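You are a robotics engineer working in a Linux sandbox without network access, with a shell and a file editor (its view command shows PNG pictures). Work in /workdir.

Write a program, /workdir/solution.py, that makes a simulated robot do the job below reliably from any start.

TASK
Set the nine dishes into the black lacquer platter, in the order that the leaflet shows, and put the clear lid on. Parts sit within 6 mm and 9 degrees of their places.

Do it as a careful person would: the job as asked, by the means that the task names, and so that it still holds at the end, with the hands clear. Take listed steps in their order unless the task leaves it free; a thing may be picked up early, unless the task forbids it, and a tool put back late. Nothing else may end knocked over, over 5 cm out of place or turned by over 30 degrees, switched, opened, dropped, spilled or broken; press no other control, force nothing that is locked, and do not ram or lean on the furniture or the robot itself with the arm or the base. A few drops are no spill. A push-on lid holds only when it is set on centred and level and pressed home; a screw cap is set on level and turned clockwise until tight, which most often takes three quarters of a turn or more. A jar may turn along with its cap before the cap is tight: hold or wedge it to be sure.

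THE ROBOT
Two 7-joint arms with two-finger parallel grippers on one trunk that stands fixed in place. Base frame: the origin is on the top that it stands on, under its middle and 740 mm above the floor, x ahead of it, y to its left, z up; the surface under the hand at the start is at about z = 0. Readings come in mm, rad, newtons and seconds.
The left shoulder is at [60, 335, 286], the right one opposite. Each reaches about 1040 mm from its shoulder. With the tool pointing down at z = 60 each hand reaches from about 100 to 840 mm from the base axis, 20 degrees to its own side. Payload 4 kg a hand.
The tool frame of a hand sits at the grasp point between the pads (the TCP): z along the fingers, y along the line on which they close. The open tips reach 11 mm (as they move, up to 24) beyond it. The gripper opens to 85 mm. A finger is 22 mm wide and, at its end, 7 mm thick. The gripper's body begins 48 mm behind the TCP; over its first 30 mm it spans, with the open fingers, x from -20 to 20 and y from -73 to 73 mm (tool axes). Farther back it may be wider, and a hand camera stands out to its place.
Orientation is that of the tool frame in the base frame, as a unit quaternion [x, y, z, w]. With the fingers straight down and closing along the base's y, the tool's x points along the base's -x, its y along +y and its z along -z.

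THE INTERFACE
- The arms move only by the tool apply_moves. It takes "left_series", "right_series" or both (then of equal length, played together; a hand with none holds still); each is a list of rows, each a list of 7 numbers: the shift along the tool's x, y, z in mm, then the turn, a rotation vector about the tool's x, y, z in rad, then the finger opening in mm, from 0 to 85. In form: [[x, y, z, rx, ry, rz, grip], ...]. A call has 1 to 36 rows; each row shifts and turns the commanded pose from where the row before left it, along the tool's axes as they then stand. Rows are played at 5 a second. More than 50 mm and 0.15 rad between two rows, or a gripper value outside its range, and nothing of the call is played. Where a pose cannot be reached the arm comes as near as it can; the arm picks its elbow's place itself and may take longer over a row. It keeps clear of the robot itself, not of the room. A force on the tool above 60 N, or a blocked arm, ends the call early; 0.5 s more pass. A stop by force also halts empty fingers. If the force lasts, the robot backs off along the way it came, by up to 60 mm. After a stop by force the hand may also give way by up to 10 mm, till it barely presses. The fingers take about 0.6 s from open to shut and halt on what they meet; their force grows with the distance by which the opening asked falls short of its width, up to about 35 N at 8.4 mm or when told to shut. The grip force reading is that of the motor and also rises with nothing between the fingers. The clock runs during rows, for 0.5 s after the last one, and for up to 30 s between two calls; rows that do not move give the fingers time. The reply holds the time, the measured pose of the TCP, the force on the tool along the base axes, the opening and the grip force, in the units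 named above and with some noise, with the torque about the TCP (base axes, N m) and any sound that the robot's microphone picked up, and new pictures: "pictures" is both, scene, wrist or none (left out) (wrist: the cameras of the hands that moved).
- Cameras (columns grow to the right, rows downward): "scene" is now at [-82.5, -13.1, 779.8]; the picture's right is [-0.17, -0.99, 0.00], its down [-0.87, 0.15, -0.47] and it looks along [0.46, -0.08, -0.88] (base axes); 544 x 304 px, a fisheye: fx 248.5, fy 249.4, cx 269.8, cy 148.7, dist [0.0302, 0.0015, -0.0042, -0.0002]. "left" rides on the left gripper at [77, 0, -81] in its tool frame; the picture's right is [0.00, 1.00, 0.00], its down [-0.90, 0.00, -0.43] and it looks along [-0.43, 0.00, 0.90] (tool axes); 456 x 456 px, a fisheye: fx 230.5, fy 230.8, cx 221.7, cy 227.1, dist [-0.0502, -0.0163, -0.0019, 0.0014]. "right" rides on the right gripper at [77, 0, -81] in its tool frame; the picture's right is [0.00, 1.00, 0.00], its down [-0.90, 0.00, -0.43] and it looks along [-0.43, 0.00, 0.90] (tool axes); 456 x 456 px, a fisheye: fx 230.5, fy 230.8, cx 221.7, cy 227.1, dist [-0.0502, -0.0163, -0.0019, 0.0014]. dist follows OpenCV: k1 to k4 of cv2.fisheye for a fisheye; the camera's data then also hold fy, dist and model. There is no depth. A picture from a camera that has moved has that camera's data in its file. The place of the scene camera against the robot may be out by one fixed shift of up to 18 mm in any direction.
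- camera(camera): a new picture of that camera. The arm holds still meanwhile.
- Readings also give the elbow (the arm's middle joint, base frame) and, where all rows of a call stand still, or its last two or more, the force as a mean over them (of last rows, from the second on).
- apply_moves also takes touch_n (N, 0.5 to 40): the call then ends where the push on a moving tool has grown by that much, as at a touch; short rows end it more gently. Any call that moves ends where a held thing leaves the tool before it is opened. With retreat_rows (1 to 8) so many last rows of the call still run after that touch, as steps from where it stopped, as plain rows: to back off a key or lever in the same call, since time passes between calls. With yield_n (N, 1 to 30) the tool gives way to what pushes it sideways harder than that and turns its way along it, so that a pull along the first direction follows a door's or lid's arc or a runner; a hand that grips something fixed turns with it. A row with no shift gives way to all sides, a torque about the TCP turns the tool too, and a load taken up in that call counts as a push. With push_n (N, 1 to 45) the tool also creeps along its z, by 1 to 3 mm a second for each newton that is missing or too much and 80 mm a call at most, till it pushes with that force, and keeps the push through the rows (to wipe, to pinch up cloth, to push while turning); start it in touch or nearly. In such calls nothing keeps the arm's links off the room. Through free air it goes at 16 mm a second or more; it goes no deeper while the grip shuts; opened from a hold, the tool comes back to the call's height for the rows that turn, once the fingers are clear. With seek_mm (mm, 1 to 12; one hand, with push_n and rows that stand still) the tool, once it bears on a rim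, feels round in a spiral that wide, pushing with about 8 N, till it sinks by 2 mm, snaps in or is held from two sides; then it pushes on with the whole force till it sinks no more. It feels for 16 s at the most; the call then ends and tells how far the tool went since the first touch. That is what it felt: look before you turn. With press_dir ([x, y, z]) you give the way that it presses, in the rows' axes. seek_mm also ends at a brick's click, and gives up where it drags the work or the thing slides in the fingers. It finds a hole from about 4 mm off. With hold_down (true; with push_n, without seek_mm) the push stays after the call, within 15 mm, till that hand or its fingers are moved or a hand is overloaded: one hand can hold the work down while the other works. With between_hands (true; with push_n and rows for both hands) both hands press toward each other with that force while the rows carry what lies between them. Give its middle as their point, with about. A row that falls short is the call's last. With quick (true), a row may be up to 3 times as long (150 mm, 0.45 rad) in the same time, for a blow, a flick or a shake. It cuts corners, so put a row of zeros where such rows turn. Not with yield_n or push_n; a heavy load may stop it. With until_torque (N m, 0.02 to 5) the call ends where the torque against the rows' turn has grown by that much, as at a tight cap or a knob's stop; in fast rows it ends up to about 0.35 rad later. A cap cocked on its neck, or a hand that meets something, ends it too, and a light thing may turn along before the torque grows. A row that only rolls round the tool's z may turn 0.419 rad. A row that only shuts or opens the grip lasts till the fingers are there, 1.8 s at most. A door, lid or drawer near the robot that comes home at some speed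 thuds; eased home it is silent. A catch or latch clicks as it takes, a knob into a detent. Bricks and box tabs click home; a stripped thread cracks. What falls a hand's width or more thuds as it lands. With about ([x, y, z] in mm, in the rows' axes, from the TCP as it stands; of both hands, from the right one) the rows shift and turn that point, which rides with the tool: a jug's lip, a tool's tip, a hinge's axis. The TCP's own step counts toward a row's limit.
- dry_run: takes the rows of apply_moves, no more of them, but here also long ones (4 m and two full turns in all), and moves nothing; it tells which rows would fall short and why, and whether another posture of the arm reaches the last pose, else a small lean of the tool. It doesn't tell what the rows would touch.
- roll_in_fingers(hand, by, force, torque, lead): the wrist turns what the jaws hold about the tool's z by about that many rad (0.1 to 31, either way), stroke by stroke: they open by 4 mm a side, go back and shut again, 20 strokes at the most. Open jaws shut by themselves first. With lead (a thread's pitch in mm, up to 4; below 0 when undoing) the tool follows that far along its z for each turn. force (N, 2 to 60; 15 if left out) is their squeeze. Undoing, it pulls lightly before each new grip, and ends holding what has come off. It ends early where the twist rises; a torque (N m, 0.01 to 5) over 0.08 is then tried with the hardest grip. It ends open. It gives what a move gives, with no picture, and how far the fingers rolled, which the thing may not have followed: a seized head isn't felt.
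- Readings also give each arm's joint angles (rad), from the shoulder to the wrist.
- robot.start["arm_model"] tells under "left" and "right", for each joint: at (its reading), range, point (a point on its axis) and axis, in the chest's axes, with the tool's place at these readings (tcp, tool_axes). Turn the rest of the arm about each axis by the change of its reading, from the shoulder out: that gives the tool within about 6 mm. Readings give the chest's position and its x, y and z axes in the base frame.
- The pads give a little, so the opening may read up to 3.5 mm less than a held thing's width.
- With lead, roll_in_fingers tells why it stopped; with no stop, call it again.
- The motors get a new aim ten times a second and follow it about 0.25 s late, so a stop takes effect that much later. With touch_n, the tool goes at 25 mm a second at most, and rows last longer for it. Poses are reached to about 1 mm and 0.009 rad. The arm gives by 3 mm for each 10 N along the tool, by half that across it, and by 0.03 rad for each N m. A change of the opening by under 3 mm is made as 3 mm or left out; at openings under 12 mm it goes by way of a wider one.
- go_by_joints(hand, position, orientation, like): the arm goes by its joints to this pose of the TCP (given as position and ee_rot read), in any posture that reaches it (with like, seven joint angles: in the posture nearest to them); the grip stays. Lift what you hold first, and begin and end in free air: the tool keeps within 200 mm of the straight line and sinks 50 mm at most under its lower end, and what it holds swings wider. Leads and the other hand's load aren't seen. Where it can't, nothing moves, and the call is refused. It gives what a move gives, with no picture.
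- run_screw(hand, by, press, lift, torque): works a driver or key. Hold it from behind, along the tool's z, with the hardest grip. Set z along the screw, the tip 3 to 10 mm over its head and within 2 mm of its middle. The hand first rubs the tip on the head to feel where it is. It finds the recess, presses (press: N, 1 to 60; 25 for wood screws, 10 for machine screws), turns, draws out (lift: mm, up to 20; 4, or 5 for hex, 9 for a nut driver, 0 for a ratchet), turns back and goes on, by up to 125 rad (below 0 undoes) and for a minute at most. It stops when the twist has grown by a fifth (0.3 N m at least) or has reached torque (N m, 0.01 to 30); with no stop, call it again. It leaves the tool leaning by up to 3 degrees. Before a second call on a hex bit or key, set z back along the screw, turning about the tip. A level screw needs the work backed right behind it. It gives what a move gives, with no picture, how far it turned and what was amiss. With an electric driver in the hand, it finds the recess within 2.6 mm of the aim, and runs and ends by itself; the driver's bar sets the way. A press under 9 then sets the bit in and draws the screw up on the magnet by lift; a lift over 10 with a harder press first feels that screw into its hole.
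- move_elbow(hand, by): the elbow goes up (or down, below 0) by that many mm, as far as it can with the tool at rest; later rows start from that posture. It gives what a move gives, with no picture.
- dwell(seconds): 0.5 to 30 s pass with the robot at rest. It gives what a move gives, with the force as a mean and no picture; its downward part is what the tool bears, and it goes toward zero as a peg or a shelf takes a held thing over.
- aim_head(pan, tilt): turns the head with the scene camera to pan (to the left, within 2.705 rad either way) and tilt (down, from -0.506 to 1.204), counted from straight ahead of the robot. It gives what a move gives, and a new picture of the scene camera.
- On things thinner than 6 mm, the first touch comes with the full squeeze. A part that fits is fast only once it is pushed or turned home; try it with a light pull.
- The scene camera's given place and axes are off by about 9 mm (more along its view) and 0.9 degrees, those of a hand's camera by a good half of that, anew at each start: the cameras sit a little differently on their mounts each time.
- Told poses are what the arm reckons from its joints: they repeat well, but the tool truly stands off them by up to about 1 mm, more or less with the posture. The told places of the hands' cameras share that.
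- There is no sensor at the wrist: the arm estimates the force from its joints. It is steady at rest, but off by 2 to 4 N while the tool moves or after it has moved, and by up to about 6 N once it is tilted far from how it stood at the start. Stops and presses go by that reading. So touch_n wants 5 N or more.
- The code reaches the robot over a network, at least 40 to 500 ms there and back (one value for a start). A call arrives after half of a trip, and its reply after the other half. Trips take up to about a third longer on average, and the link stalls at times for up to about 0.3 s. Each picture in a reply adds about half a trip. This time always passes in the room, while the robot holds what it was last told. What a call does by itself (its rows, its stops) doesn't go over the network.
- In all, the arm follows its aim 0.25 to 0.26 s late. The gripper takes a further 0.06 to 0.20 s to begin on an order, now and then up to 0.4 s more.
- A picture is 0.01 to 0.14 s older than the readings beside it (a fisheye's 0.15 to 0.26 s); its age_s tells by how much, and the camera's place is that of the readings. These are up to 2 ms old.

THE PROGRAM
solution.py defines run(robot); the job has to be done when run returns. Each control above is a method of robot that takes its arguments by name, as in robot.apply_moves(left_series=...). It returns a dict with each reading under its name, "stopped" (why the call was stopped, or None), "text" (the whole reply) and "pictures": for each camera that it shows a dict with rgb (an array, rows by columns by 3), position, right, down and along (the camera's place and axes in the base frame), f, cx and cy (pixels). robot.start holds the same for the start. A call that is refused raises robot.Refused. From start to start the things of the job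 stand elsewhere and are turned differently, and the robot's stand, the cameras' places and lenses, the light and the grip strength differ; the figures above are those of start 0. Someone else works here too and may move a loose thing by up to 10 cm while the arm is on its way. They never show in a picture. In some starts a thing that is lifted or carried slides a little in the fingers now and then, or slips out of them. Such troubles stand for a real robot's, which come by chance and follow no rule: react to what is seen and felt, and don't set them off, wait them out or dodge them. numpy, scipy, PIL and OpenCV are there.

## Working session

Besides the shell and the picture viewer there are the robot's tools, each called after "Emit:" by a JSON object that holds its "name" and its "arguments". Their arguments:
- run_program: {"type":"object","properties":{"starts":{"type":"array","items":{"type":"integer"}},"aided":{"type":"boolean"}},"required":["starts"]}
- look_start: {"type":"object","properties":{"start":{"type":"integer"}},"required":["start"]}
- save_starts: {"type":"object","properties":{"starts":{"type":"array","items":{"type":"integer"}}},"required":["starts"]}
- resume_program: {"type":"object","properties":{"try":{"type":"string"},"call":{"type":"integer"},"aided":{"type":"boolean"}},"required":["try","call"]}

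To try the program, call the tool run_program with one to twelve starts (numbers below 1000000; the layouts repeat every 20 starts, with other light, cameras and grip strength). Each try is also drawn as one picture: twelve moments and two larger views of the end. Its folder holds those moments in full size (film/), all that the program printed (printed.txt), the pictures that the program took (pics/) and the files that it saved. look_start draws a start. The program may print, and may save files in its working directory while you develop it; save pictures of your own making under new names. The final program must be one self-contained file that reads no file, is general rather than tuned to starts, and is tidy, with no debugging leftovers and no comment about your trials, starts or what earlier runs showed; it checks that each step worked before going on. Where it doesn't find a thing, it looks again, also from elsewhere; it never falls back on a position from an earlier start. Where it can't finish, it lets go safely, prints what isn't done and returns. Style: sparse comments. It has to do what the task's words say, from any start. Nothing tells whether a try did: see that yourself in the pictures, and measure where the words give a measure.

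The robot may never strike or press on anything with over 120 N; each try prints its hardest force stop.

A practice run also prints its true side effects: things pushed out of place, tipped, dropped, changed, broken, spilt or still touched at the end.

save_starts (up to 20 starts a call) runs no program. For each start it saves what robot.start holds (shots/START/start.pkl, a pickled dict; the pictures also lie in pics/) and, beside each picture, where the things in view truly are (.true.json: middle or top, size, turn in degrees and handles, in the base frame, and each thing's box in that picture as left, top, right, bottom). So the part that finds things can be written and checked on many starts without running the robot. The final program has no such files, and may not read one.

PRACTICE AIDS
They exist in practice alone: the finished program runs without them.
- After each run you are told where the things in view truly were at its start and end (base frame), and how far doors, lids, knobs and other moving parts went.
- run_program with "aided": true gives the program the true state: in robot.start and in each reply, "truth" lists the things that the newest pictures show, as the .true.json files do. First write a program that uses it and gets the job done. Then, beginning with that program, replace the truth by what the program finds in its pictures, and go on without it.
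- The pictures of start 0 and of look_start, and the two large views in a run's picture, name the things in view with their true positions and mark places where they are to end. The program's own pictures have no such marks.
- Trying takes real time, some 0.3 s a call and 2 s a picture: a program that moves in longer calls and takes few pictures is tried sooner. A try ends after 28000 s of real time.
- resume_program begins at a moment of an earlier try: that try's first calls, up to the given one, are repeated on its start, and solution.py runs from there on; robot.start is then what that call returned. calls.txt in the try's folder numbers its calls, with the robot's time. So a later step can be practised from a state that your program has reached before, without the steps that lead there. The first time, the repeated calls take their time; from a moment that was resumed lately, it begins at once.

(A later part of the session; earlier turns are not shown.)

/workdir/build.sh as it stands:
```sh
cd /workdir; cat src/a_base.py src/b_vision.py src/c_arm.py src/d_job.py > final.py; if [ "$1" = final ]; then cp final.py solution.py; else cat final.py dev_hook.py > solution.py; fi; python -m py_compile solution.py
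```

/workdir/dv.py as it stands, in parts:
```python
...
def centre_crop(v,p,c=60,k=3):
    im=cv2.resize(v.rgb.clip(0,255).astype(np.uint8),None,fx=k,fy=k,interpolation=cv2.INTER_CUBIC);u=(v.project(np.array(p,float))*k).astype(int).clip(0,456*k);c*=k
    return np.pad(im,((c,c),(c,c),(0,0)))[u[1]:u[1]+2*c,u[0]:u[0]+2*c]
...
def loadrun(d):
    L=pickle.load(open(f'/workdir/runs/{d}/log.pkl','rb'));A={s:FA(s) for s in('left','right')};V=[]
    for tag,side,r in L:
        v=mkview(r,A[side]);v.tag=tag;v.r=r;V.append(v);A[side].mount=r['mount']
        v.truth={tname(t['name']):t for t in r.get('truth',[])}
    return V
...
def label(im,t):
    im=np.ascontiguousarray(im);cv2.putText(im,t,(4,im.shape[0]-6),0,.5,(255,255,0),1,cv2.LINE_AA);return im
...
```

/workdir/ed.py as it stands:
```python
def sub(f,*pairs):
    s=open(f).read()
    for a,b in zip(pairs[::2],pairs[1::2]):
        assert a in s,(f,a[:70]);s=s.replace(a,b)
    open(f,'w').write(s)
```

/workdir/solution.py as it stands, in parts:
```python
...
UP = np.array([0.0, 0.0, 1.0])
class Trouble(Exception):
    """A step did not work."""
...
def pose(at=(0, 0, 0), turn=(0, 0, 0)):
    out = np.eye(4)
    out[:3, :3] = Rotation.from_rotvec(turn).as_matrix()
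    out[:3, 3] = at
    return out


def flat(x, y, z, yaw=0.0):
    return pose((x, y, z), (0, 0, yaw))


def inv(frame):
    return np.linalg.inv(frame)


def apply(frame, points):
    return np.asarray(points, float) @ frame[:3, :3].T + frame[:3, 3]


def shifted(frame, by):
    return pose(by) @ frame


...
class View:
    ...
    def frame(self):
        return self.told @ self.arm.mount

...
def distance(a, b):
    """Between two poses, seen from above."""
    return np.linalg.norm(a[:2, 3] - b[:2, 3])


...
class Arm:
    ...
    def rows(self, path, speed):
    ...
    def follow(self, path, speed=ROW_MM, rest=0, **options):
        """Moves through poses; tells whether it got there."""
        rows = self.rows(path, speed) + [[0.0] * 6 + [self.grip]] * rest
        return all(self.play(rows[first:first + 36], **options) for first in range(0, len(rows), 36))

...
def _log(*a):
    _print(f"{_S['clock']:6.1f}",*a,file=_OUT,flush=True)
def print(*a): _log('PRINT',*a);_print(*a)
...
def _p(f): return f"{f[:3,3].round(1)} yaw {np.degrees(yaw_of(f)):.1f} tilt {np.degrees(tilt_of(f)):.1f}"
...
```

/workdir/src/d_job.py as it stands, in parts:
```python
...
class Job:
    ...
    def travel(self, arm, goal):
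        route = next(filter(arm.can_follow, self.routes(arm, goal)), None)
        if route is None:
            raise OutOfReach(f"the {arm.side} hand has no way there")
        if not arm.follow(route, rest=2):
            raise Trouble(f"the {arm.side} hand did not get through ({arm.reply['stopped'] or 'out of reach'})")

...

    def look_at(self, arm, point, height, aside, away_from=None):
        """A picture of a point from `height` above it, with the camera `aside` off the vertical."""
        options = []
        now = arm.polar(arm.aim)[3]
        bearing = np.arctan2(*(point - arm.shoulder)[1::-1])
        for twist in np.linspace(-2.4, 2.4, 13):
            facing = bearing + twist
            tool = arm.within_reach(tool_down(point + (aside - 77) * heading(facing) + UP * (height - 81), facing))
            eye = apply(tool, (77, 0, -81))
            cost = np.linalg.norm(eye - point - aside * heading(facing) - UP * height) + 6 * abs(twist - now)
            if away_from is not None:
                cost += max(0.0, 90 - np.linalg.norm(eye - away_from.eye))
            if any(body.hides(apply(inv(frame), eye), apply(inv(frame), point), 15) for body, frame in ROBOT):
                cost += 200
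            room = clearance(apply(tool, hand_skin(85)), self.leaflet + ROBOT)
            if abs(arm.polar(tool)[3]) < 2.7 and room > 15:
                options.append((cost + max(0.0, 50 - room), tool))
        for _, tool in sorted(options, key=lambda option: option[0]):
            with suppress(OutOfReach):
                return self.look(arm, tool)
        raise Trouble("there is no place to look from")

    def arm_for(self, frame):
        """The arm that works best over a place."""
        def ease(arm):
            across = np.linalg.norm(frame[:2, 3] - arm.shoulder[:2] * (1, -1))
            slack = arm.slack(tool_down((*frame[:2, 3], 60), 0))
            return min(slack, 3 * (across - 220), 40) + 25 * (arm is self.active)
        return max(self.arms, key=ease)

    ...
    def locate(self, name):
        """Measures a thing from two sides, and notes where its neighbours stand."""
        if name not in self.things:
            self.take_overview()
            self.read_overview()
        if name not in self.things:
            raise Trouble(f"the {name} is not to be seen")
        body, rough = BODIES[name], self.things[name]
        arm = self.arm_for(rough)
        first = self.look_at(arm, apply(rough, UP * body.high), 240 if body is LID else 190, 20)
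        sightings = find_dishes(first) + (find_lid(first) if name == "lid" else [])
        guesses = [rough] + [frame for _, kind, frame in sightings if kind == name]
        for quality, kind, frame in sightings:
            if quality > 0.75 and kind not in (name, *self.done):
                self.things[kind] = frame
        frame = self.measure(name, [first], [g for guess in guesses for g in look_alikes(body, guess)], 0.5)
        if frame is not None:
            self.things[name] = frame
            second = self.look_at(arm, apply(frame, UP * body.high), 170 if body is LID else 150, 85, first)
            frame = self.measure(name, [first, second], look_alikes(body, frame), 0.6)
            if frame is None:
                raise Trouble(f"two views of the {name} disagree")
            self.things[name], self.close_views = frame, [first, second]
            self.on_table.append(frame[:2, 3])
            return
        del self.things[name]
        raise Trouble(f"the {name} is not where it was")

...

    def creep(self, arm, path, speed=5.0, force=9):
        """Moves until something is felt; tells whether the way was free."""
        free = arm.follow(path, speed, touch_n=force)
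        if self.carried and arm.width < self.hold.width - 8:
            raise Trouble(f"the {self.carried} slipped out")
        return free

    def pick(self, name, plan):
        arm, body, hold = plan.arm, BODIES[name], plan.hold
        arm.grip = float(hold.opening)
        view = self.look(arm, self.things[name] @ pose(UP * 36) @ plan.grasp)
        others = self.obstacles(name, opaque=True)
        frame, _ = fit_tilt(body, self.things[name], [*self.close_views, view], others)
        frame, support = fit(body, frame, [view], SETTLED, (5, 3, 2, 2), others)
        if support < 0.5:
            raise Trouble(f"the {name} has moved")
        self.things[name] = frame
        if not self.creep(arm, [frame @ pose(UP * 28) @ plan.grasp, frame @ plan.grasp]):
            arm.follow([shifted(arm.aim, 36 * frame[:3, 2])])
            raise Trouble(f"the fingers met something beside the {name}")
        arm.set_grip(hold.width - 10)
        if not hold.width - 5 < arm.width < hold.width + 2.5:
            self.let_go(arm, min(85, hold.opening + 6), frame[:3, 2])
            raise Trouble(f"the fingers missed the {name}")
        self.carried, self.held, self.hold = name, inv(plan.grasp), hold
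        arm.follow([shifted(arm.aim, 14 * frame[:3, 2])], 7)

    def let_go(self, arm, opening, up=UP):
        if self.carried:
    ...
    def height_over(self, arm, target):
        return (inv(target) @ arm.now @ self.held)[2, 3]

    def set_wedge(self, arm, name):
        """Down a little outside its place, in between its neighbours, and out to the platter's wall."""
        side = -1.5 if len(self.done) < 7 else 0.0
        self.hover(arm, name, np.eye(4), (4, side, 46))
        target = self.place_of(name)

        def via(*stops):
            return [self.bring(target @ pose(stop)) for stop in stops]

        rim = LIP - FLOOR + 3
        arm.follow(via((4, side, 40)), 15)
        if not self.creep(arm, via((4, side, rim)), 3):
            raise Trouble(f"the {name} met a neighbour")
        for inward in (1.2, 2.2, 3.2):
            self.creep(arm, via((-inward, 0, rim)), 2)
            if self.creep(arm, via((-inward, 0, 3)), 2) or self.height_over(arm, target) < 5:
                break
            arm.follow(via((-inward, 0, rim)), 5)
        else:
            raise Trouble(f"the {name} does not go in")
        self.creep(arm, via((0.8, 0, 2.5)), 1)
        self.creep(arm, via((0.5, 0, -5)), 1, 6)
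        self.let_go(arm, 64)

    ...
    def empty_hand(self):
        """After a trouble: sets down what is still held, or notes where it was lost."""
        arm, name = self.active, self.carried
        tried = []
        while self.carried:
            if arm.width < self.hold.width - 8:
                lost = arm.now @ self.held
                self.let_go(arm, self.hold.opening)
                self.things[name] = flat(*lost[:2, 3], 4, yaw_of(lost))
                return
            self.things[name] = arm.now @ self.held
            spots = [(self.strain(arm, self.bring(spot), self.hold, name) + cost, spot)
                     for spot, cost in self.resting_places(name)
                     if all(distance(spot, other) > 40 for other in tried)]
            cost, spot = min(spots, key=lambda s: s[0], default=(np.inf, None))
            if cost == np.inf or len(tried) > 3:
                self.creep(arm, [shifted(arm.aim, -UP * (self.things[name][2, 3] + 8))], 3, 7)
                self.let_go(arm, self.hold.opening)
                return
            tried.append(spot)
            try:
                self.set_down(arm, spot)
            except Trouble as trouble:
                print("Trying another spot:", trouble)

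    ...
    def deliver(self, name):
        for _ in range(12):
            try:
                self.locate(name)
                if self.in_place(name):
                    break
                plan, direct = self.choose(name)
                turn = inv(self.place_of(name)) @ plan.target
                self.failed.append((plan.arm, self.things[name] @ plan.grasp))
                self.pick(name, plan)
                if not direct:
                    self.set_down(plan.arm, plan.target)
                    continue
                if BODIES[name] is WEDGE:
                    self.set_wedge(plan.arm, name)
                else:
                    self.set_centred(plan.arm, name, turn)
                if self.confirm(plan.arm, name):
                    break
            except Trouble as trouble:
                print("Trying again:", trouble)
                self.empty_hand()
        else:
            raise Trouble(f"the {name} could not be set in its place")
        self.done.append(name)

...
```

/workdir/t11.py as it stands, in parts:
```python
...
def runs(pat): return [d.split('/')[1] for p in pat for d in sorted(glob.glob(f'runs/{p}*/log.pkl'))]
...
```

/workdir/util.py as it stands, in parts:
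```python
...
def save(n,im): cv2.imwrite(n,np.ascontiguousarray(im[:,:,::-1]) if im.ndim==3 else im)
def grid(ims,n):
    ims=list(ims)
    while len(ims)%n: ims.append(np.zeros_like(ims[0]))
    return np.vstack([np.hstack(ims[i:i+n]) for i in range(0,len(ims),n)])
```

```bash
cd /workdir && python - <<'E'
from ed import sub
sub('src/d_job.py',
'''        free = arm.follow(path, speed, touch_n=force)
        if self.carried and arm.width < self.hold.width - 8:
            raise Trouble(f"the {self.carried} slipped out")
        return free
''','''        free = arm.follow(path, speed, touch_n=force)
        self.feel_hold(arm)
        return free
''',
'''    def creep(self, arm, path, speed=5.0, force=9):''','''    def slipped(self, arm):
        return self.carried is not None and arm.width < self.hold.width - 8

    def feel_hold(self, arm):
        if self.slipped(arm):
            raise Trouble(f"the {self.carried} slipped out")

    def creep(self, arm, path, speed=5.0, force=9):''',
'''        arm.follow([shifted(arm.aim, 14 * frame[:3, 2])], 7)
''','''        arm.follow([shifted(arm.aim, 14 * frame[:3, 2])], 7)
        self.feel_hold(arm)
''',
'''        if not arm.follow(route, rest=2):
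            raise''','''        through = arm.follow(route, rest=2)
        self.feel_hold(arm)
        if not through:
            raise''',
'''            if arm.width < self.hold.width - 8:
                lost''','''            if self.slipped(arm):
                lost''',
'''        self.creep(arm, via((0.8, 0, 2.5)), 1)
''','''        self.creep(arm, via((0.8, 0, max(2.5, self.height_over(arm, target) + 1))), 1)
''')
E
cat > dev_drop.py <<'E'

# practice only: lets go of carried things in mid way
_DROP={'n':{}, 'rng':None}
_pl3=Arm.play
def _pl4(a,rows,**k):
    j=_S['job']
    if _DROP['rng'] is None: _DROP['rng']=np.random.default_rng(int(j.robot.start['pictures']['scene']['rgb'].sum())+DROP_SEED)
    rng=_DROP['rng']
    if j.carried and _S['tag'].startswith('hover') and not k and len(rows)>4 and j.carried not in _DROP['n'] and not j.slipped(a):
        _DROP['n'][j.carried]=1
        if rng.random()<DROP_P.get(j.carried,DROP_P['*']):
            t=a.aim;ts=[]
            for row in rows: t=t@pose(row[:3],row[3:6]);ts.append(t@j.held)
            R=110 if j.carried=='lid' else 25
            over=[i for i,f in enumerate(ts[:-2]) if i>1 and any(distance(f,g)<R+(100 if n in('platter','lid') else 25) for n,g in j.things.items() if n!=j.carried)]
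            if over:
                i=int(rng.choice(over));g=j.hold.width+14
                _pl3(a,rows[:i-1]+[r[:6]+[g] for r in rows[i-1:i+2]]+[[0.]*6+[g]]*2)
                _pl3(a,[[0,0,-10,0,0,0,g]]*3+[[0.]*6+[a.grip]]*3)
                a.through=False;_log('DROPPED',j.carried,_p(ts[i]),'rel platter',_p(inv(j.things['platter'])@ts[i]),a.width)
                return False
    return _pl3(a,rows,**k)
Arm.play=_pl4
_eh=Job.empty_hand
def _eh2(j):
    n=j.carried if j.slipped(j.active) else None
    _eh(j)
    if n:
        old=_S['tag'];_S['tag']='fallen '+n;a=j.active;p=apply(j.things[n],UP*40)
        try:
            v=j.look_at(a,p,240 if n=='lid' else 190,20);j.look_at(a,p,170,85,v)
        except Trouble: pass
        _S['tag']=old;t=_S['truth'].get(n);_log('LANDED',n,t['centre'],t['yaw'],'tilt',t['tilt'],'moved',(np.array(t['centre'])-p)[:2])
if DROP_VIEWS: Job.empty_hand=_eh2
E
cat > bdrop.sh <<'E'
cd /workdir; sh build.sh; echo "DROP_SEED=${1:-0};DROP_P=${2:-{'*':0.5,'lid':1\}};DROP_VIEWS=${3:-1}" >> solution.py; cat dev_drop.py >> solution.py; python -m py_compile solution.py
E
sh bdrop.sh 0 "{'*':0.5,'lid':1}" 1; sed -i 's/for _ in range(12):/for _ in range(4):/' solution.py; grep -n DROP_SEED= solution.py
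```

```text
1329:DROP_SEED=0;DROP_P={'*':0.5,'lid':1};DROP_VIEWS=1
```

Emit:
{"name": "run_program", "arguments": {"starts": [41,46,53,59,45,56], "aided": true}}

```text
start 41: the program ran to its end; ended at 465 s after 216 calls; force stops 0; side effects: none; picture: runs/017_start41/film.png
truly, at the start (base frame, mm): lacquer platter middle [278.0, 56.0, 12.0], turned 89.0 degrees; carrot dish middle [222.0, 204.0, 22.0], turned -13.0 degrees; cucumber dish middle [255.0, -308.0, 25.0], turned -93.0 degrees; egg white dish middle [202.0, 430.0, 23.0], turned 26.0 degrees; beef dish middle [469.0, 254.0, 25.0], turned -174.0 degrees; pickled radish dish middle [265.0, -122.0, 25.0], turned -93.0 degrees; egg yolk dish middle [282.0, 332.0, 25.0], turned -45.0 degrees; mushroom dish middle [490.0, 468.0, 25.0], turned 105.0 degrees; red cabbage dish middle [358.0, 481.0, 25.0], turned -113.0 degrees; pancake dish middle [108.0, -156.0, 24.0], turned -128.0 degrees; platter lid middle [411.0, -223.0, 43.0], turned -93.0 degrees; first platter board middle [360.0, 355.0, 4.0], turned -90.0 degrees; second platter board middle [368.0, -221.0, 4.0], turned -93.0 degrees; platter leaflet middle [635.0, 60.0, 133.0], turned -90.0 degrees
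truly, at the end (base frame, mm): lacquer platter middle [279.0, 57.0, 12.0], turned 89.0 degrees; carrot dish middle [337.0, 58.0, 25.0], turned -90.0 degrees; cucumber dish middle [318.0, 14.0, 25.0], turned -136.0 degrees; egg white dish middle [359.0, 189.0, 22.0], turned 95.0 degrees; beef dish middle [469.0, 254.0, 25.0], turned -174.0 degrees; pickled radish dish middle [265.0, -122.0, 25.0], turned -93.0 degrees; egg yolk dish middle [282.0, 332.0, 25.0], turned -45.0 degrees; mushroom dish middle [490.0, 468.0, 25.0], turned 105.0 degrees; red cabbage dish middle [358.0, 481.0, 25.0], turned -113.0 degrees; pancake dish middle [108.0, -156.0, 24.0], turned -128.0 degrees; platter lid middle [411.0, -223.0, 43.0], turned -93.0 degrees; first platter board middle [360.0, 355.0, 4.0], turned -90.0 degrees
Trying again: the egg white slipped out
Trying again: the egg white is not where it was
Trying again: the egg white is not to be seen
Trying again: the egg white is not to be seen
Stopped: the egg white could not be set in its place
Not done: egg white, beef, pickled radish, egg yolk, mushroom, red cabbage, pancake, lid
clock 464.6 pics 50

start 46: the program ran to its end; ended at 309 s after 141 calls; force stops 0; side effects: none; picture: runs/017_start46/film.png
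truly, at the start (base frame, mm): lacquer platter middle [330.0, -242.0, 12.0], turned -88.0 degrees; carrot dish middle [392.0, -71.0, 25.0], turned 178.0 degrees; cucumber dish middle [238.0, -655.0, 25.0], turned 176.0 degrees; egg white dish middle [266.0, -57.0, 25.0], turned -90.0 degrees; beef dish middle [469.0, 20.0, 25.0], turned 47.0 degrees; pickled radish dish middle [257.0, -466.0, 25.0], turned -10.0 degrees; egg yolk dish middle [124.0, -13.0, 17.0], turned -19.0 degrees; mushroom dish middle [410.0, 201.0, 22.0], turned -120.0 degrees; red cabbage dish middle [371.0, 72.0, 25.0], turned -59.0 degrees; pancake dish middle [144.0, -454.0, 24.0], turned 133.0 degrees; platter lid middle [422.0, -502.0, 43.0], turned -90.0 degrees; platter leaflet middle [635.0, -240.0, 133.0], turned -90.0 degrees; second platter board middle [360.0, -535.0, 4.0], turned -90.0 degrees; first platter board middle [360.0, 55.0, 4.0], turned -90.0 degrees
truly, at the end (base frame, mm): lacquer platter middle [331.0, -242.0, 12.0], turned -88.0 degrees; carrot dish middle [388.0, -242.0, 25.0], turned -88.0 degrees; cucumber dish middle [381.0, -440.0, 71.0], turned -153.0 degrees; egg white dish middle [266.0, -57.0, 25.0], turned -90.0 degrees; beef dish middle [469.0, 20.0, 25.0], turned 47.0 degrees; pickled radish dish middle [257.0, -466.0, 25.0], turned -10.0 degrees; egg yolk dish middle [124.0, -13.0, 17.0], turned -19.0 degrees; mushroom dish middle [410.0, 201.0, 22.0], turned -120.0 degrees; red cabbage dish middle [371.0, 72.0, 25.0], turned -59.0 degrees; pancake dish middle [144.0, -454.0, 24.0], turned 133.0 degrees; platter lid middle [422.0, -502.0, 43.0], turned -90.0 degrees; second platter board middle [360.0, -535.0, 4.0], turned -90.0 degrees
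Trying again: the cucumber slipped out
Trying again: two views of the cucumber disagree
Trying again: two views of the cucumber disagree
Trying again: two views of the cucumber disagree
Stopped: the cucumber could not be set in its place
Not done: cucumber, egg white, beef, pickled radish, egg yolk, mushroom, red cabbage, pancake, lid
clock 308.9 pics 34

start 53: the program ran to its end; ended at 438 s after 183 calls; force stops 0; side effects: none; picture: runs/017_start53/film.png
truly, at the start (base frame, mm): lacquer platter middle [332.0, 2.0, 12.0], turned -88.0 degrees; carrot dish middle [325.0, 454.0, 22.0], turned -164.0 degrees; cucumber dish middle [264.0, -345.0, 25.0], turned -91.0 degrees; egg white dish middle [253.0, 331.0, 25.0], turned 147.0 degrees; beef dish middle [488.0, 212.0, 25.0], turned 106.0 degrees; pickled radish dish middle [187.0, -193.0, 17.0], turned 95.0 degrees; egg yolk dish middle [278.0, 174.0, 25.0], turned -96.0 degrees; mushroom dish middle [361.0, 158.0, 23.0], turned 100.0 degrees; red cabbage dish middle [493.0, 324.0, 25.0], turned -126.0 degrees; pancake dish middle [266.0, -252.0, 32.0], turned -91.0 degrees; platter lid middle [417.0, -255.0, 43.0], turned -91.0 degrees; platter leaflet middle [638.0, 8.0, 133.0], turned -90.0 degrees; second platter board middle [374.0, -254.0, 4.0], turned -91.0 degrees; first platter board middle [360.0, 305.0, 4.0], turned -90.0 degrees
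truly, at the end (base frame, mm): lacquer platter middle [333.0, 2.0, 12.0], turned -87.0 degrees; carrot dish middle [391.0, 6.0, 25.0], turned -87.0 degrees; cucumber dish middle [403.0, -111.0, 35.0], turned -141.0 degrees; egg white dish middle [253.0, 331.0, 25.0], turned 147.0 degrees; beef dish middle [488.0, 212.0, 25.0], turned 106.0 degrees; pickled radish dish middle [187.0, -193.0, 17.0], turned 95.0 degrees; egg yolk dish middle [278.0, 174.0, 25.0], turned -96.0 degrees; mushroom dish middle [361.0, 158.0, 23.0], turned 100.0 degrees; red cabbage dish middle [493.0, 324.0, 25.0], turned -126.0 degrees; pancake dish middle [266.0, -252.0, 32.0], turned -91.0 degrees; platter lid middle [417.0, -256.0, 43.0], turned -91.0 degrees
Trying again: the cucumber slipped out
Trying again: the cucumber is not where it was
Trying again: the cucumber is not to be seen
Trying again: the cucumber is not to be seen
Stopped: the cucumber could not be set in its place
Not done: cucumber, egg white, beef, pickled radish, egg yolk, mushroom, red cabbage, pancake, lid
clock 437.6 pics 45

start 59: the program ran to its end; ended at 618 s after 212 calls; force stops 0; side effects: none; picture: runs/017_start59/film.png
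truly, at the start (base frame, mm): lacquer platter middle [381.0, 263.0, 12.0], turned -108.0 degrees; carrot dish middle [299.0, 515.0, 25.0], turned -51.0 degrees; cucumber dish middle [265.0, -136.0, 25.0], turned -87.0 degrees; egg white dish middle [224.0, 696.0, 24.0], turned 99.0 degrees; beef dish middle [407.0, 457.0, 25.0], turned 162.0 degrees; pickled radish dish middle [255.0, -22.0, 25.0], turned 6.0 degrees; egg yolk dish middle [144.0, 567.0, 17.0], turned -22.0 degrees; mushroom dish middle [442.0, 643.0, 25.0], turned -116.0 degrees; red cabbage dish middle [327.0, 702.0, 23.0], turned -155.0 degrees; pancake dish middle [116.0, 93.0, 24.0], turned 155.0 degrees; platter lid middle [412.0, -88.0, 43.0], turned -88.0 degrees; second platter board middle [368.0, -37.0, 4.0], turned -87.0 degrees; platter leaflet middle [632.0, 249.0, 133.0], turned -90.0 degrees; first platter board middle [360.0, 555.0, 4.0], turned -90.0 degrees
truly, at the end (base frame, mm): lacquer platter middle [381.0, 263.0, 12.0], turned -108.0 degrees; carrot dish middle [389.0, 293.0, 30.0], turned -93.0 degrees; cucumber dish middle [265.0, -136.0, 25.0], turned -87.0 degrees; egg white dish middle [224.0, 696.0, 24.0], turned 99.0 degrees; beef dish middle [407.0, 457.0, 25.0], turned 162.0 degrees; pickled radish dish middle [255.0, -22.0, 25.0], turned 6.0 degrees; egg yolk dish middle [144.0, 567.0, 17.0], turned -22.0 degrees; mushroom dish middle [442.0, 643.0, 25.0], turned -116.0 degrees; red cabbage dish middle [327.0, 702.0, 23.0], turned -155.0 degrees; pancake dish middle [116.0, 93.0, 24.0], turned 155.0 degrees; platter lid middle [412.0, -88.0, 43.0], turned -88.0 degrees; first platter board middle [360.0, 555.0, 4.0], turned -90.0 degrees
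Trying again: the carrot slipped out
Trying again: the carrot is not where it was
Trying again: the carrot is not to be seen
Trying again: the carrot is not to be seen
Stopped: the carrot could not be set in its place
Not done: carrot, cucumber, egg white, beef, pickled radish, egg yolk, mushroom, red cabbage, pancake, lid
clock 618.1 pics 56

start 45: the program ran to its end; ended at 399 s after 154 calls; force stops 0; side effects: none; picture: runs/017_start45/film.png
truly, at the start (base frame, mm): lacquer platter middle [328.0, -119.0, 12.0], turned -93.0 degrees; carrot dish middle [333.0, 112.0, 25.0], turned -112.0 degrees; cucumber dish middle [241.0, -539.0, 25.0], turned -27.0 degrees; egg white dish middle [159.0, 189.0, 17.0], turned 143.0 degrees; beef dish middle [482.0, 119.0, 25.0], turned -171.0 degrees; pickled radish dish middle [233.0, -323.0, 25.0], turned -112.0 degrees; egg yolk dish middle [116.0, 34.0, 17.0], turned -135.0 degrees; mushroom dish middle [461.0, 239.0, 25.0], turned -75.0 degrees; red cabbage dish middle [334.0, 304.0, 23.0], turned 115.0 degrees; pancake dish middle [263.0, -455.0, 32.0], turned -93.0 degrees; platter lid middle [465.0, -549.0, 41.0], turned 8.0 degrees; platter leaflet middle [636.0, -135.0, 133.0], turned -91.0 degrees; second platter board middle [371.0, -460.0, 4.0], turned -93.0 degrees; first platter board middle [370.0, 159.0, 4.0], turned -89.0 degrees
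truly, at the end (base frame, mm): lacquer platter middle [328.0, -119.0, 12.0], turned -93.0 degrees; carrot dish middle [460.0, -14.0, 28.0], turned -24.0 degrees; cucumber dish middle [241.0, -539.0, 25.0], turned -27.0 degrees; egg white dish middle [159.0, 189.0, 17.0], turned 143.0 degrees; beef dish middle [482.0, 119.0, 25.0], turned -171.0 degrees; pickled radish dish middle [233.0, -323.0, 25.0], turned -112.0 degrees; egg yolk dish middle [116.0, 34.0, 17.0], turned -135.0 degrees; mushroom dish middle [461.0, 239.0, 25.0], turned -75.0 degrees; red cabbage dish middle [334.0, 304.0, 22.0], turned 115.0 degrees; pancake dish middle [263.0, -455.0, 32.0], turned -93.0 degrees; platter lid middle [465.0, -549.0, 41.0], turned 8.0 degrees; second platter board middle [371.0, -460.0, 4.0], turned -93.0 degrees
Trying again: the carrot slipped out
Trying again: the carrot is not where it was
Trying again: the carrot is not to be seen
A view is left out: the right hand has no way there
Trying again: the carrot is not to be seen
Stopped: the carrot could not be set in its place
Not done: carrot, cucumber, egg white, beef, pickled radish, egg yolk, mushroom, red cabbage, pancake, lid
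clock 398.5 pics 39

start 56: the program ran to its end; ended at 401 s after 156 calls; force stops 0; side effects: none; picture: runs/017_start56/film.png
truly, at the start (base frame, mm): lacquer platter middle [257.0, -59.0, 12.0], turned -76.0 degrees; carrot dish middle [364.0, 133.0, 25.0], turned 86.0 degrees; cucumber dish middle [241.0, -479.0, 25.0], turned -25.0 degrees; egg white dish middle [234.0, 407.0, 23.0], turned -156.0 degrees; beef dish middle [482.0, 130.0, 25.0], turned 82.0 degrees; pickled radish dish middle [255.0, -271.0, 25.0], turned -94.0 degrees; egg yolk dish middle [230.0, 249.0, 25.0], turned 177.0 degrees; mushroom dish middle [484.0, 343.0, 25.0], turned -4.0 degrees; red cabbage dish middle [372.0, 274.0, 25.0], turned 39.0 degrees; pancake dish middle [248.0, -364.0, 32.0], turned -94.0 degrees; platter lid middle [435.0, -464.0, 41.0], turned -155.0 degrees; first platter board middle [364.0, 262.0, 4.0], turned -89.0 degrees; second platter board middle [356.0, -372.0, 4.0], turned -94.0 degrees; platter leaflet middle [635.0, -67.0, 133.0], turned -90.0 degrees
truly, at the end (base frame, mm): lacquer platter middle [257.0, -59.0, 12.0], turned -76.0 degrees; carrot dish middle [288.0, -97.0, 30.0], turned -115.0 degrees; cucumber dish middle [241.0, -479.0, 25.0], turned -25.0 degrees; egg white dish middle [234.0, 407.0, 23.0], turned -156.0 degrees; beef dish middle [482.0, 130.0, 25.0], turned 82.0 degrees; pickled radish dish middle [255.0, -271.0, 25.0], turned -94.0 degrees; egg yolk dish middle [230.0, 249.0, 25.0], turned 177.0 degrees; mushroom dish middle [484.0, 343.0, 25.0], turned -4.0 degrees; red cabbage dish middle [372.0, 274.0, 25.0], turned 39.0 degrees; pancake dish middle [248.0, -364.0, 32.0], turned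 -94.0 degrees; platter lid middle [435.0, -464.0, 41.0], turned -155.0 degrees; second platter board middle [356.0, -372.0, 4.0], turned -94.0 degrees
Trying again: the carrot slipped out
Trying again: the carrot is not where it was
Trying again: the carrot is not to be seen
Trying again: the carrot is not to be seen
Stopped: the carrot could not be set in its place
Not done: carrot, cucumber, egg white, beef, pickled radish, egg yolk, mushroom, red cabbage, pancake, lid
clock 400.7 pics 40
```

```bash
cd /workdir && grep -H -E "DROPPED|LANDED" runs/017*/debug.txt | sed 's/runs.//;s/.debug.txt//' | cut -c1-200; cat > t13.py <<'E'
from t11 import *
ims=[]
for d in runs(sys.argv[1:]):
    V=loadrun(d)
    for v in V:
        if v.tag.startswith('fallen'):
            n=v.tag[7:];t=v.truth.get(n);v.arm.mount=v.r['mount']
            p=t['centre'] if t else apply(v.r['things'][n],UP*20)
            ims.append(label(centre_crop(v,p,100 if n=='lid' else 66,3)[::1,::1] if n!='lid' else centre_crop(v,p,198,1),d[4:]+' '+n+(f" {t['tilt']}" if t else '')))
save('fallen',grid(ims[:16],4))
E
python t13.py 017; cat util.py | head -20
```

```text
017_start41: 289.1 DROPPED egg white [338.  109.7  68. ] yaw -60.4 tilt 1.3 rel platter [58.2 53.6 68. ] yaw -59.6 tilt 1.3 46.0
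017_start41: 300.6 LANDED egg white [359.0, 189.0, 22.0] 95.0 tilt 90 moved [ 40.  107.1]
017_start45: 213.3 DROPPED carrot [387.4 -73.1  55. ] yaw -7.4 tilt 0.0 rel platter [56.  49.7 55. ] yaw -3.6 tilt 0.0 46.0
017_start45: 224.5 LANDED carrot [460.0, -14.0, 28.0] -24.0 tilt 90 moved [71.3 85. ]
017_start46: 261.1 DROPPED cucumber [ 384.5 -411.3   91. ] yaw -59.4 tilt 0.1 rel platter [  49.8 -171.1   91. ] yaw -60.9 tilt 0.1 45.9
017_start46: 273.0 LANDED cucumber [380.0, -440.0, 71.0] -153.0 tilt 0 moved [ -6.8 -46.9]
017_start53: 251.4 DROPPED cucumber [375.8 -69.1  91.1] yaw -38.5 tilt 0.0 rel platter [ 39.8 -73.5  91.1] yaw -41.2 tilt 0.0 46.0
017_start53: 261.9 LANDED cucumber [403.0, -111.0, 35.0] -141.0 tilt 79 moved [ 22.7 -72.5]
017_start56: 213.0 DROPPED carrot [317.8 -45.7  54.5] yaw 14.3 tilt 0.0 rel platter [62.5 -1.5 54.5] yaw 0.0 tilt 0.0 46.0
017_start56: 223.9 LANDED carrot [288.0, -97.0, 30.0] -115.0 tilt 90 moved [-30.5 -51.1]
017_start59: 400.6 DROPPED carrot [432.5 307.3  55. ] yaw -6.9 tilt 0.0 rel platter [35.9 58.3 55. ] yaw 10.8 tilt 0.0 45.9
017_start59: 413.4 LANDED carrot [389.0, 293.0, 30.0] -93.0 tilt 90 moved [-46.6   7.4]
import numpy as np, cv2, json, pickle
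def load(s):
    d=pickle.load(open(f'/workdir/shots/{s}/start.pkl','rb'))
    T={}
    for c in ['scene','left','right']:
        for t in json.load(open(f'/workdir/shots/{s}/pics/000_{c}.true.json'))['things']:
            T[t['name']]=t
    return d,T
def loadpic(path):
    p=json.load(open(path.replace('.png','.json')))
    for k in ('position','right','down','along','dist'): p[k]=np.array(p[k],float)
    p['rgb']=cv2.imread(path)[:,:,::-1].copy()
    return p
def project(p,X):
    X=np.asarray(X,float)-p['position']
    x=X@p['right'];y=X@p['down'];z=X@p['along']
    r=np.hypot(x,y)+1e-9;t=np.arctan2(r,z);k=p['dist'];t2=t*t
    td=t*(1+t2*(k[0]+t2*(k[1]+t2*(k[2]+t2*k[3]))))
    return np.stack([p['cx']+p['f']*td*x/r,p['cy']+p['fy']*td*y/r],-1)
def rays(p,uv):Traceback (most recent call last):
  File "/workdir/t13.py", line 10, in <module>
    save('fallen',grid(ims[:16],4))
    ~~~~^^^^^^^^^^^^^^^^^^^^^^^^^^^
  File "/workdir/util.py", line 34, in save
    def save(n,im): cv2.imwrite(n,np.ascontiguousarray(im[:,:,::-1]) if im.ndim==3 else im)
                    ~~~~~~~~~~~^^^^^^^^^^^^^^^^^^^^^^^^^^^^^^^^^^^^^^^^^^^^^^^^^^^^^^^^^^^^
cv2.error: OpenCV(4.12.0) /io/opencv/modules/imgcodecs/src/loadsave.cpp:1051: error: (-2:Unspecified error) could not find a writer for the specified extension in function 'imwrite_'
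```

View /workdir/v/fallen.png

```text
The path /workdir/v/fallen.png does not exist. Please provide a valid path.
```

```bash
cd /workdir && sed -i "s#save('fallen'#save('v/fallen.png'#" t13.py && python t13.py 017
```

```text
(no output)
```

View /workdir/v/fallen.png

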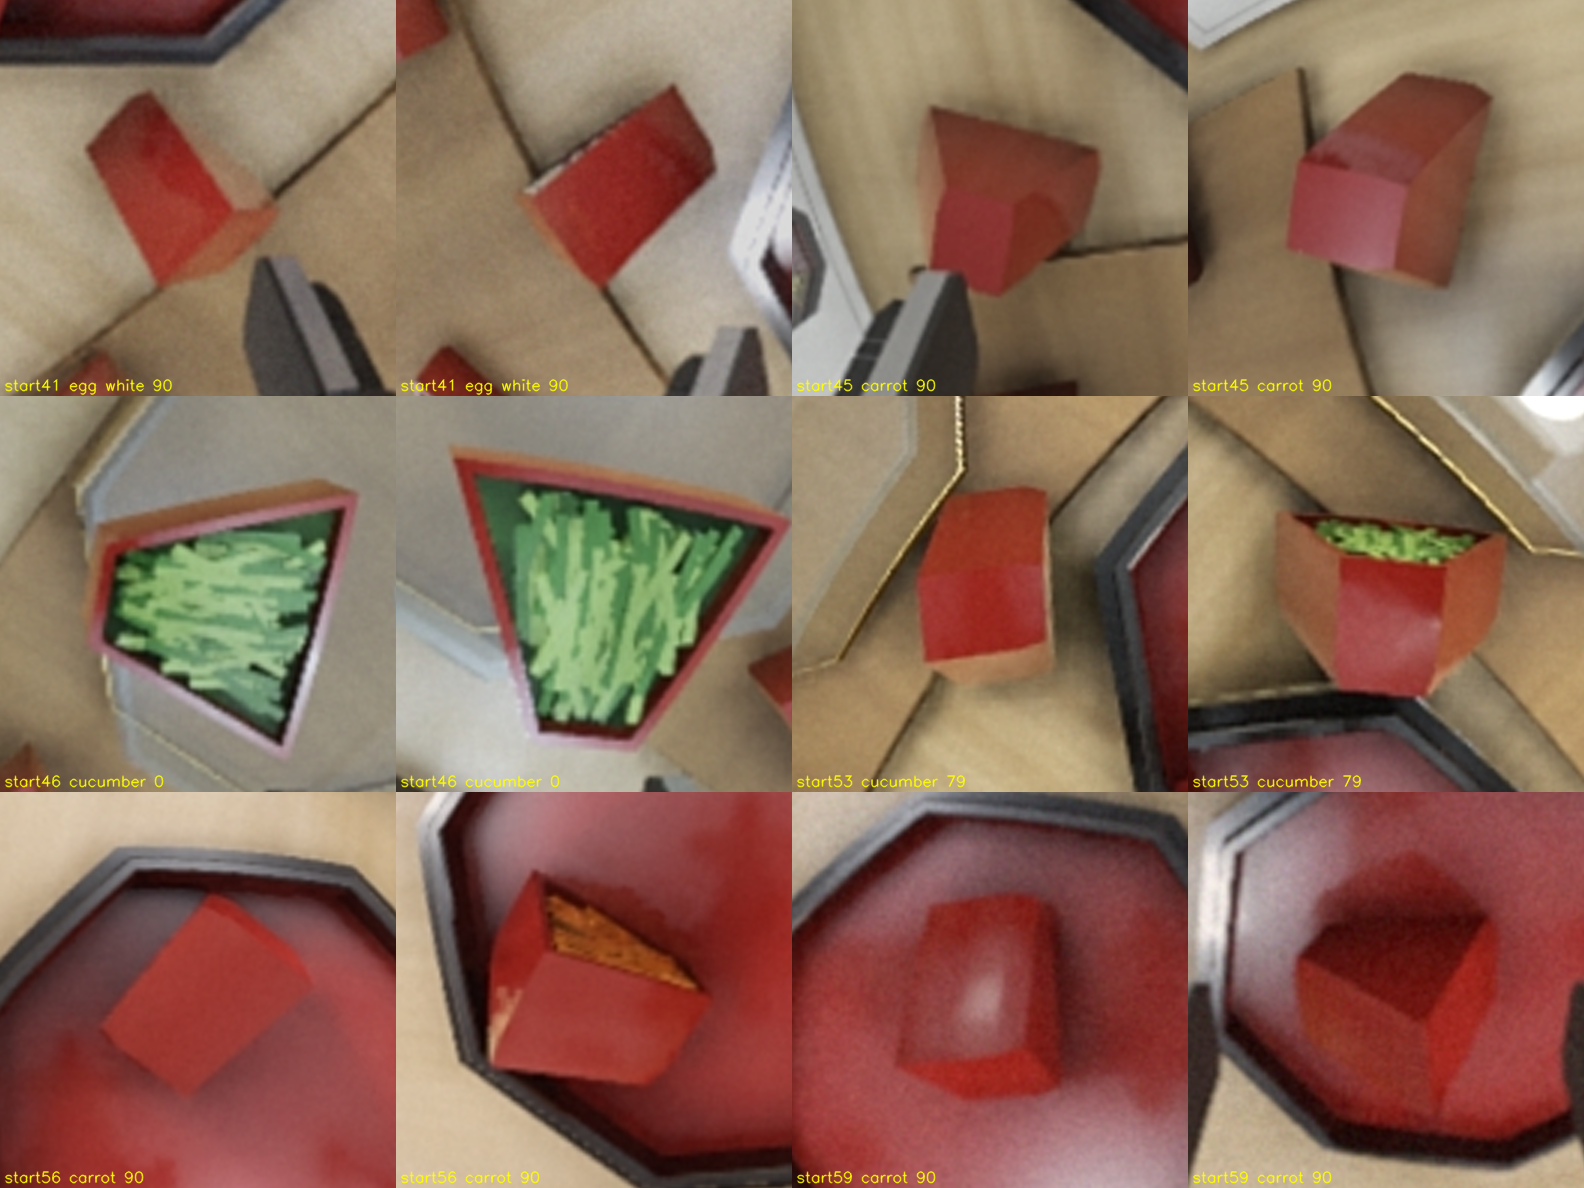

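```bash
cd /workdir && python - <<'E'
from ed import sub
sub('src/d_job.py','def look_at(self, arm, point, height, aside, away_from=None):','def look_at(self, arm, point, height, aside, away_from=()):',
'''            if away_from is not None:
                cost += max(0.0, 90 - np.linalg.norm(eye - away_from.eye))
''','''            cost += sum(max(0.0, 1.4 * aside - np.linalg.norm((eye - view.eye)[:2])) for view in away_from)
''','85, first)','85, [first])')
sub('dev_drop.py','''            v=j.look_at(a,p,240 if n=='lid' else 190,20);j.look_at(a,p,170,85,v)
''','''            a=j.arm_for(j.things[n]);vs=[j.look_at(a,p,240 if n=='lid' else 190,20)]
            for _ in range(3): vs.append(j.look_at(a,p,190,100,vs))
''',"""(np.array(t['centre'])-p)[:2])
""","""(np.array(t['centre'])-p)[:2])
        if DROP_VIEWS==2: j.things[n]=flat(*t['centre'][:2],t['centre'][2]-17);raise _Skip()
class _Skip(Exception): pass
_dl=Job.deliver
def _dl2(j,n):
    try: _dl(j,n)
    except _Skip: pass
    except Trouble as t:
        if DROP_VIEWS<2: raise
        print('skipping',n,t)
Job.deliver=_dl2
if DROP_VIEWS==2: Job.strays=lambda j:[]
""")
E
sh bdrop.sh 1 "{'*':0.6,'lid':1,'pancake':1}" 2; sed -i 's/for _ in range(12):/for _ in range(2):/' solution.py
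```

```text
(no output)
```

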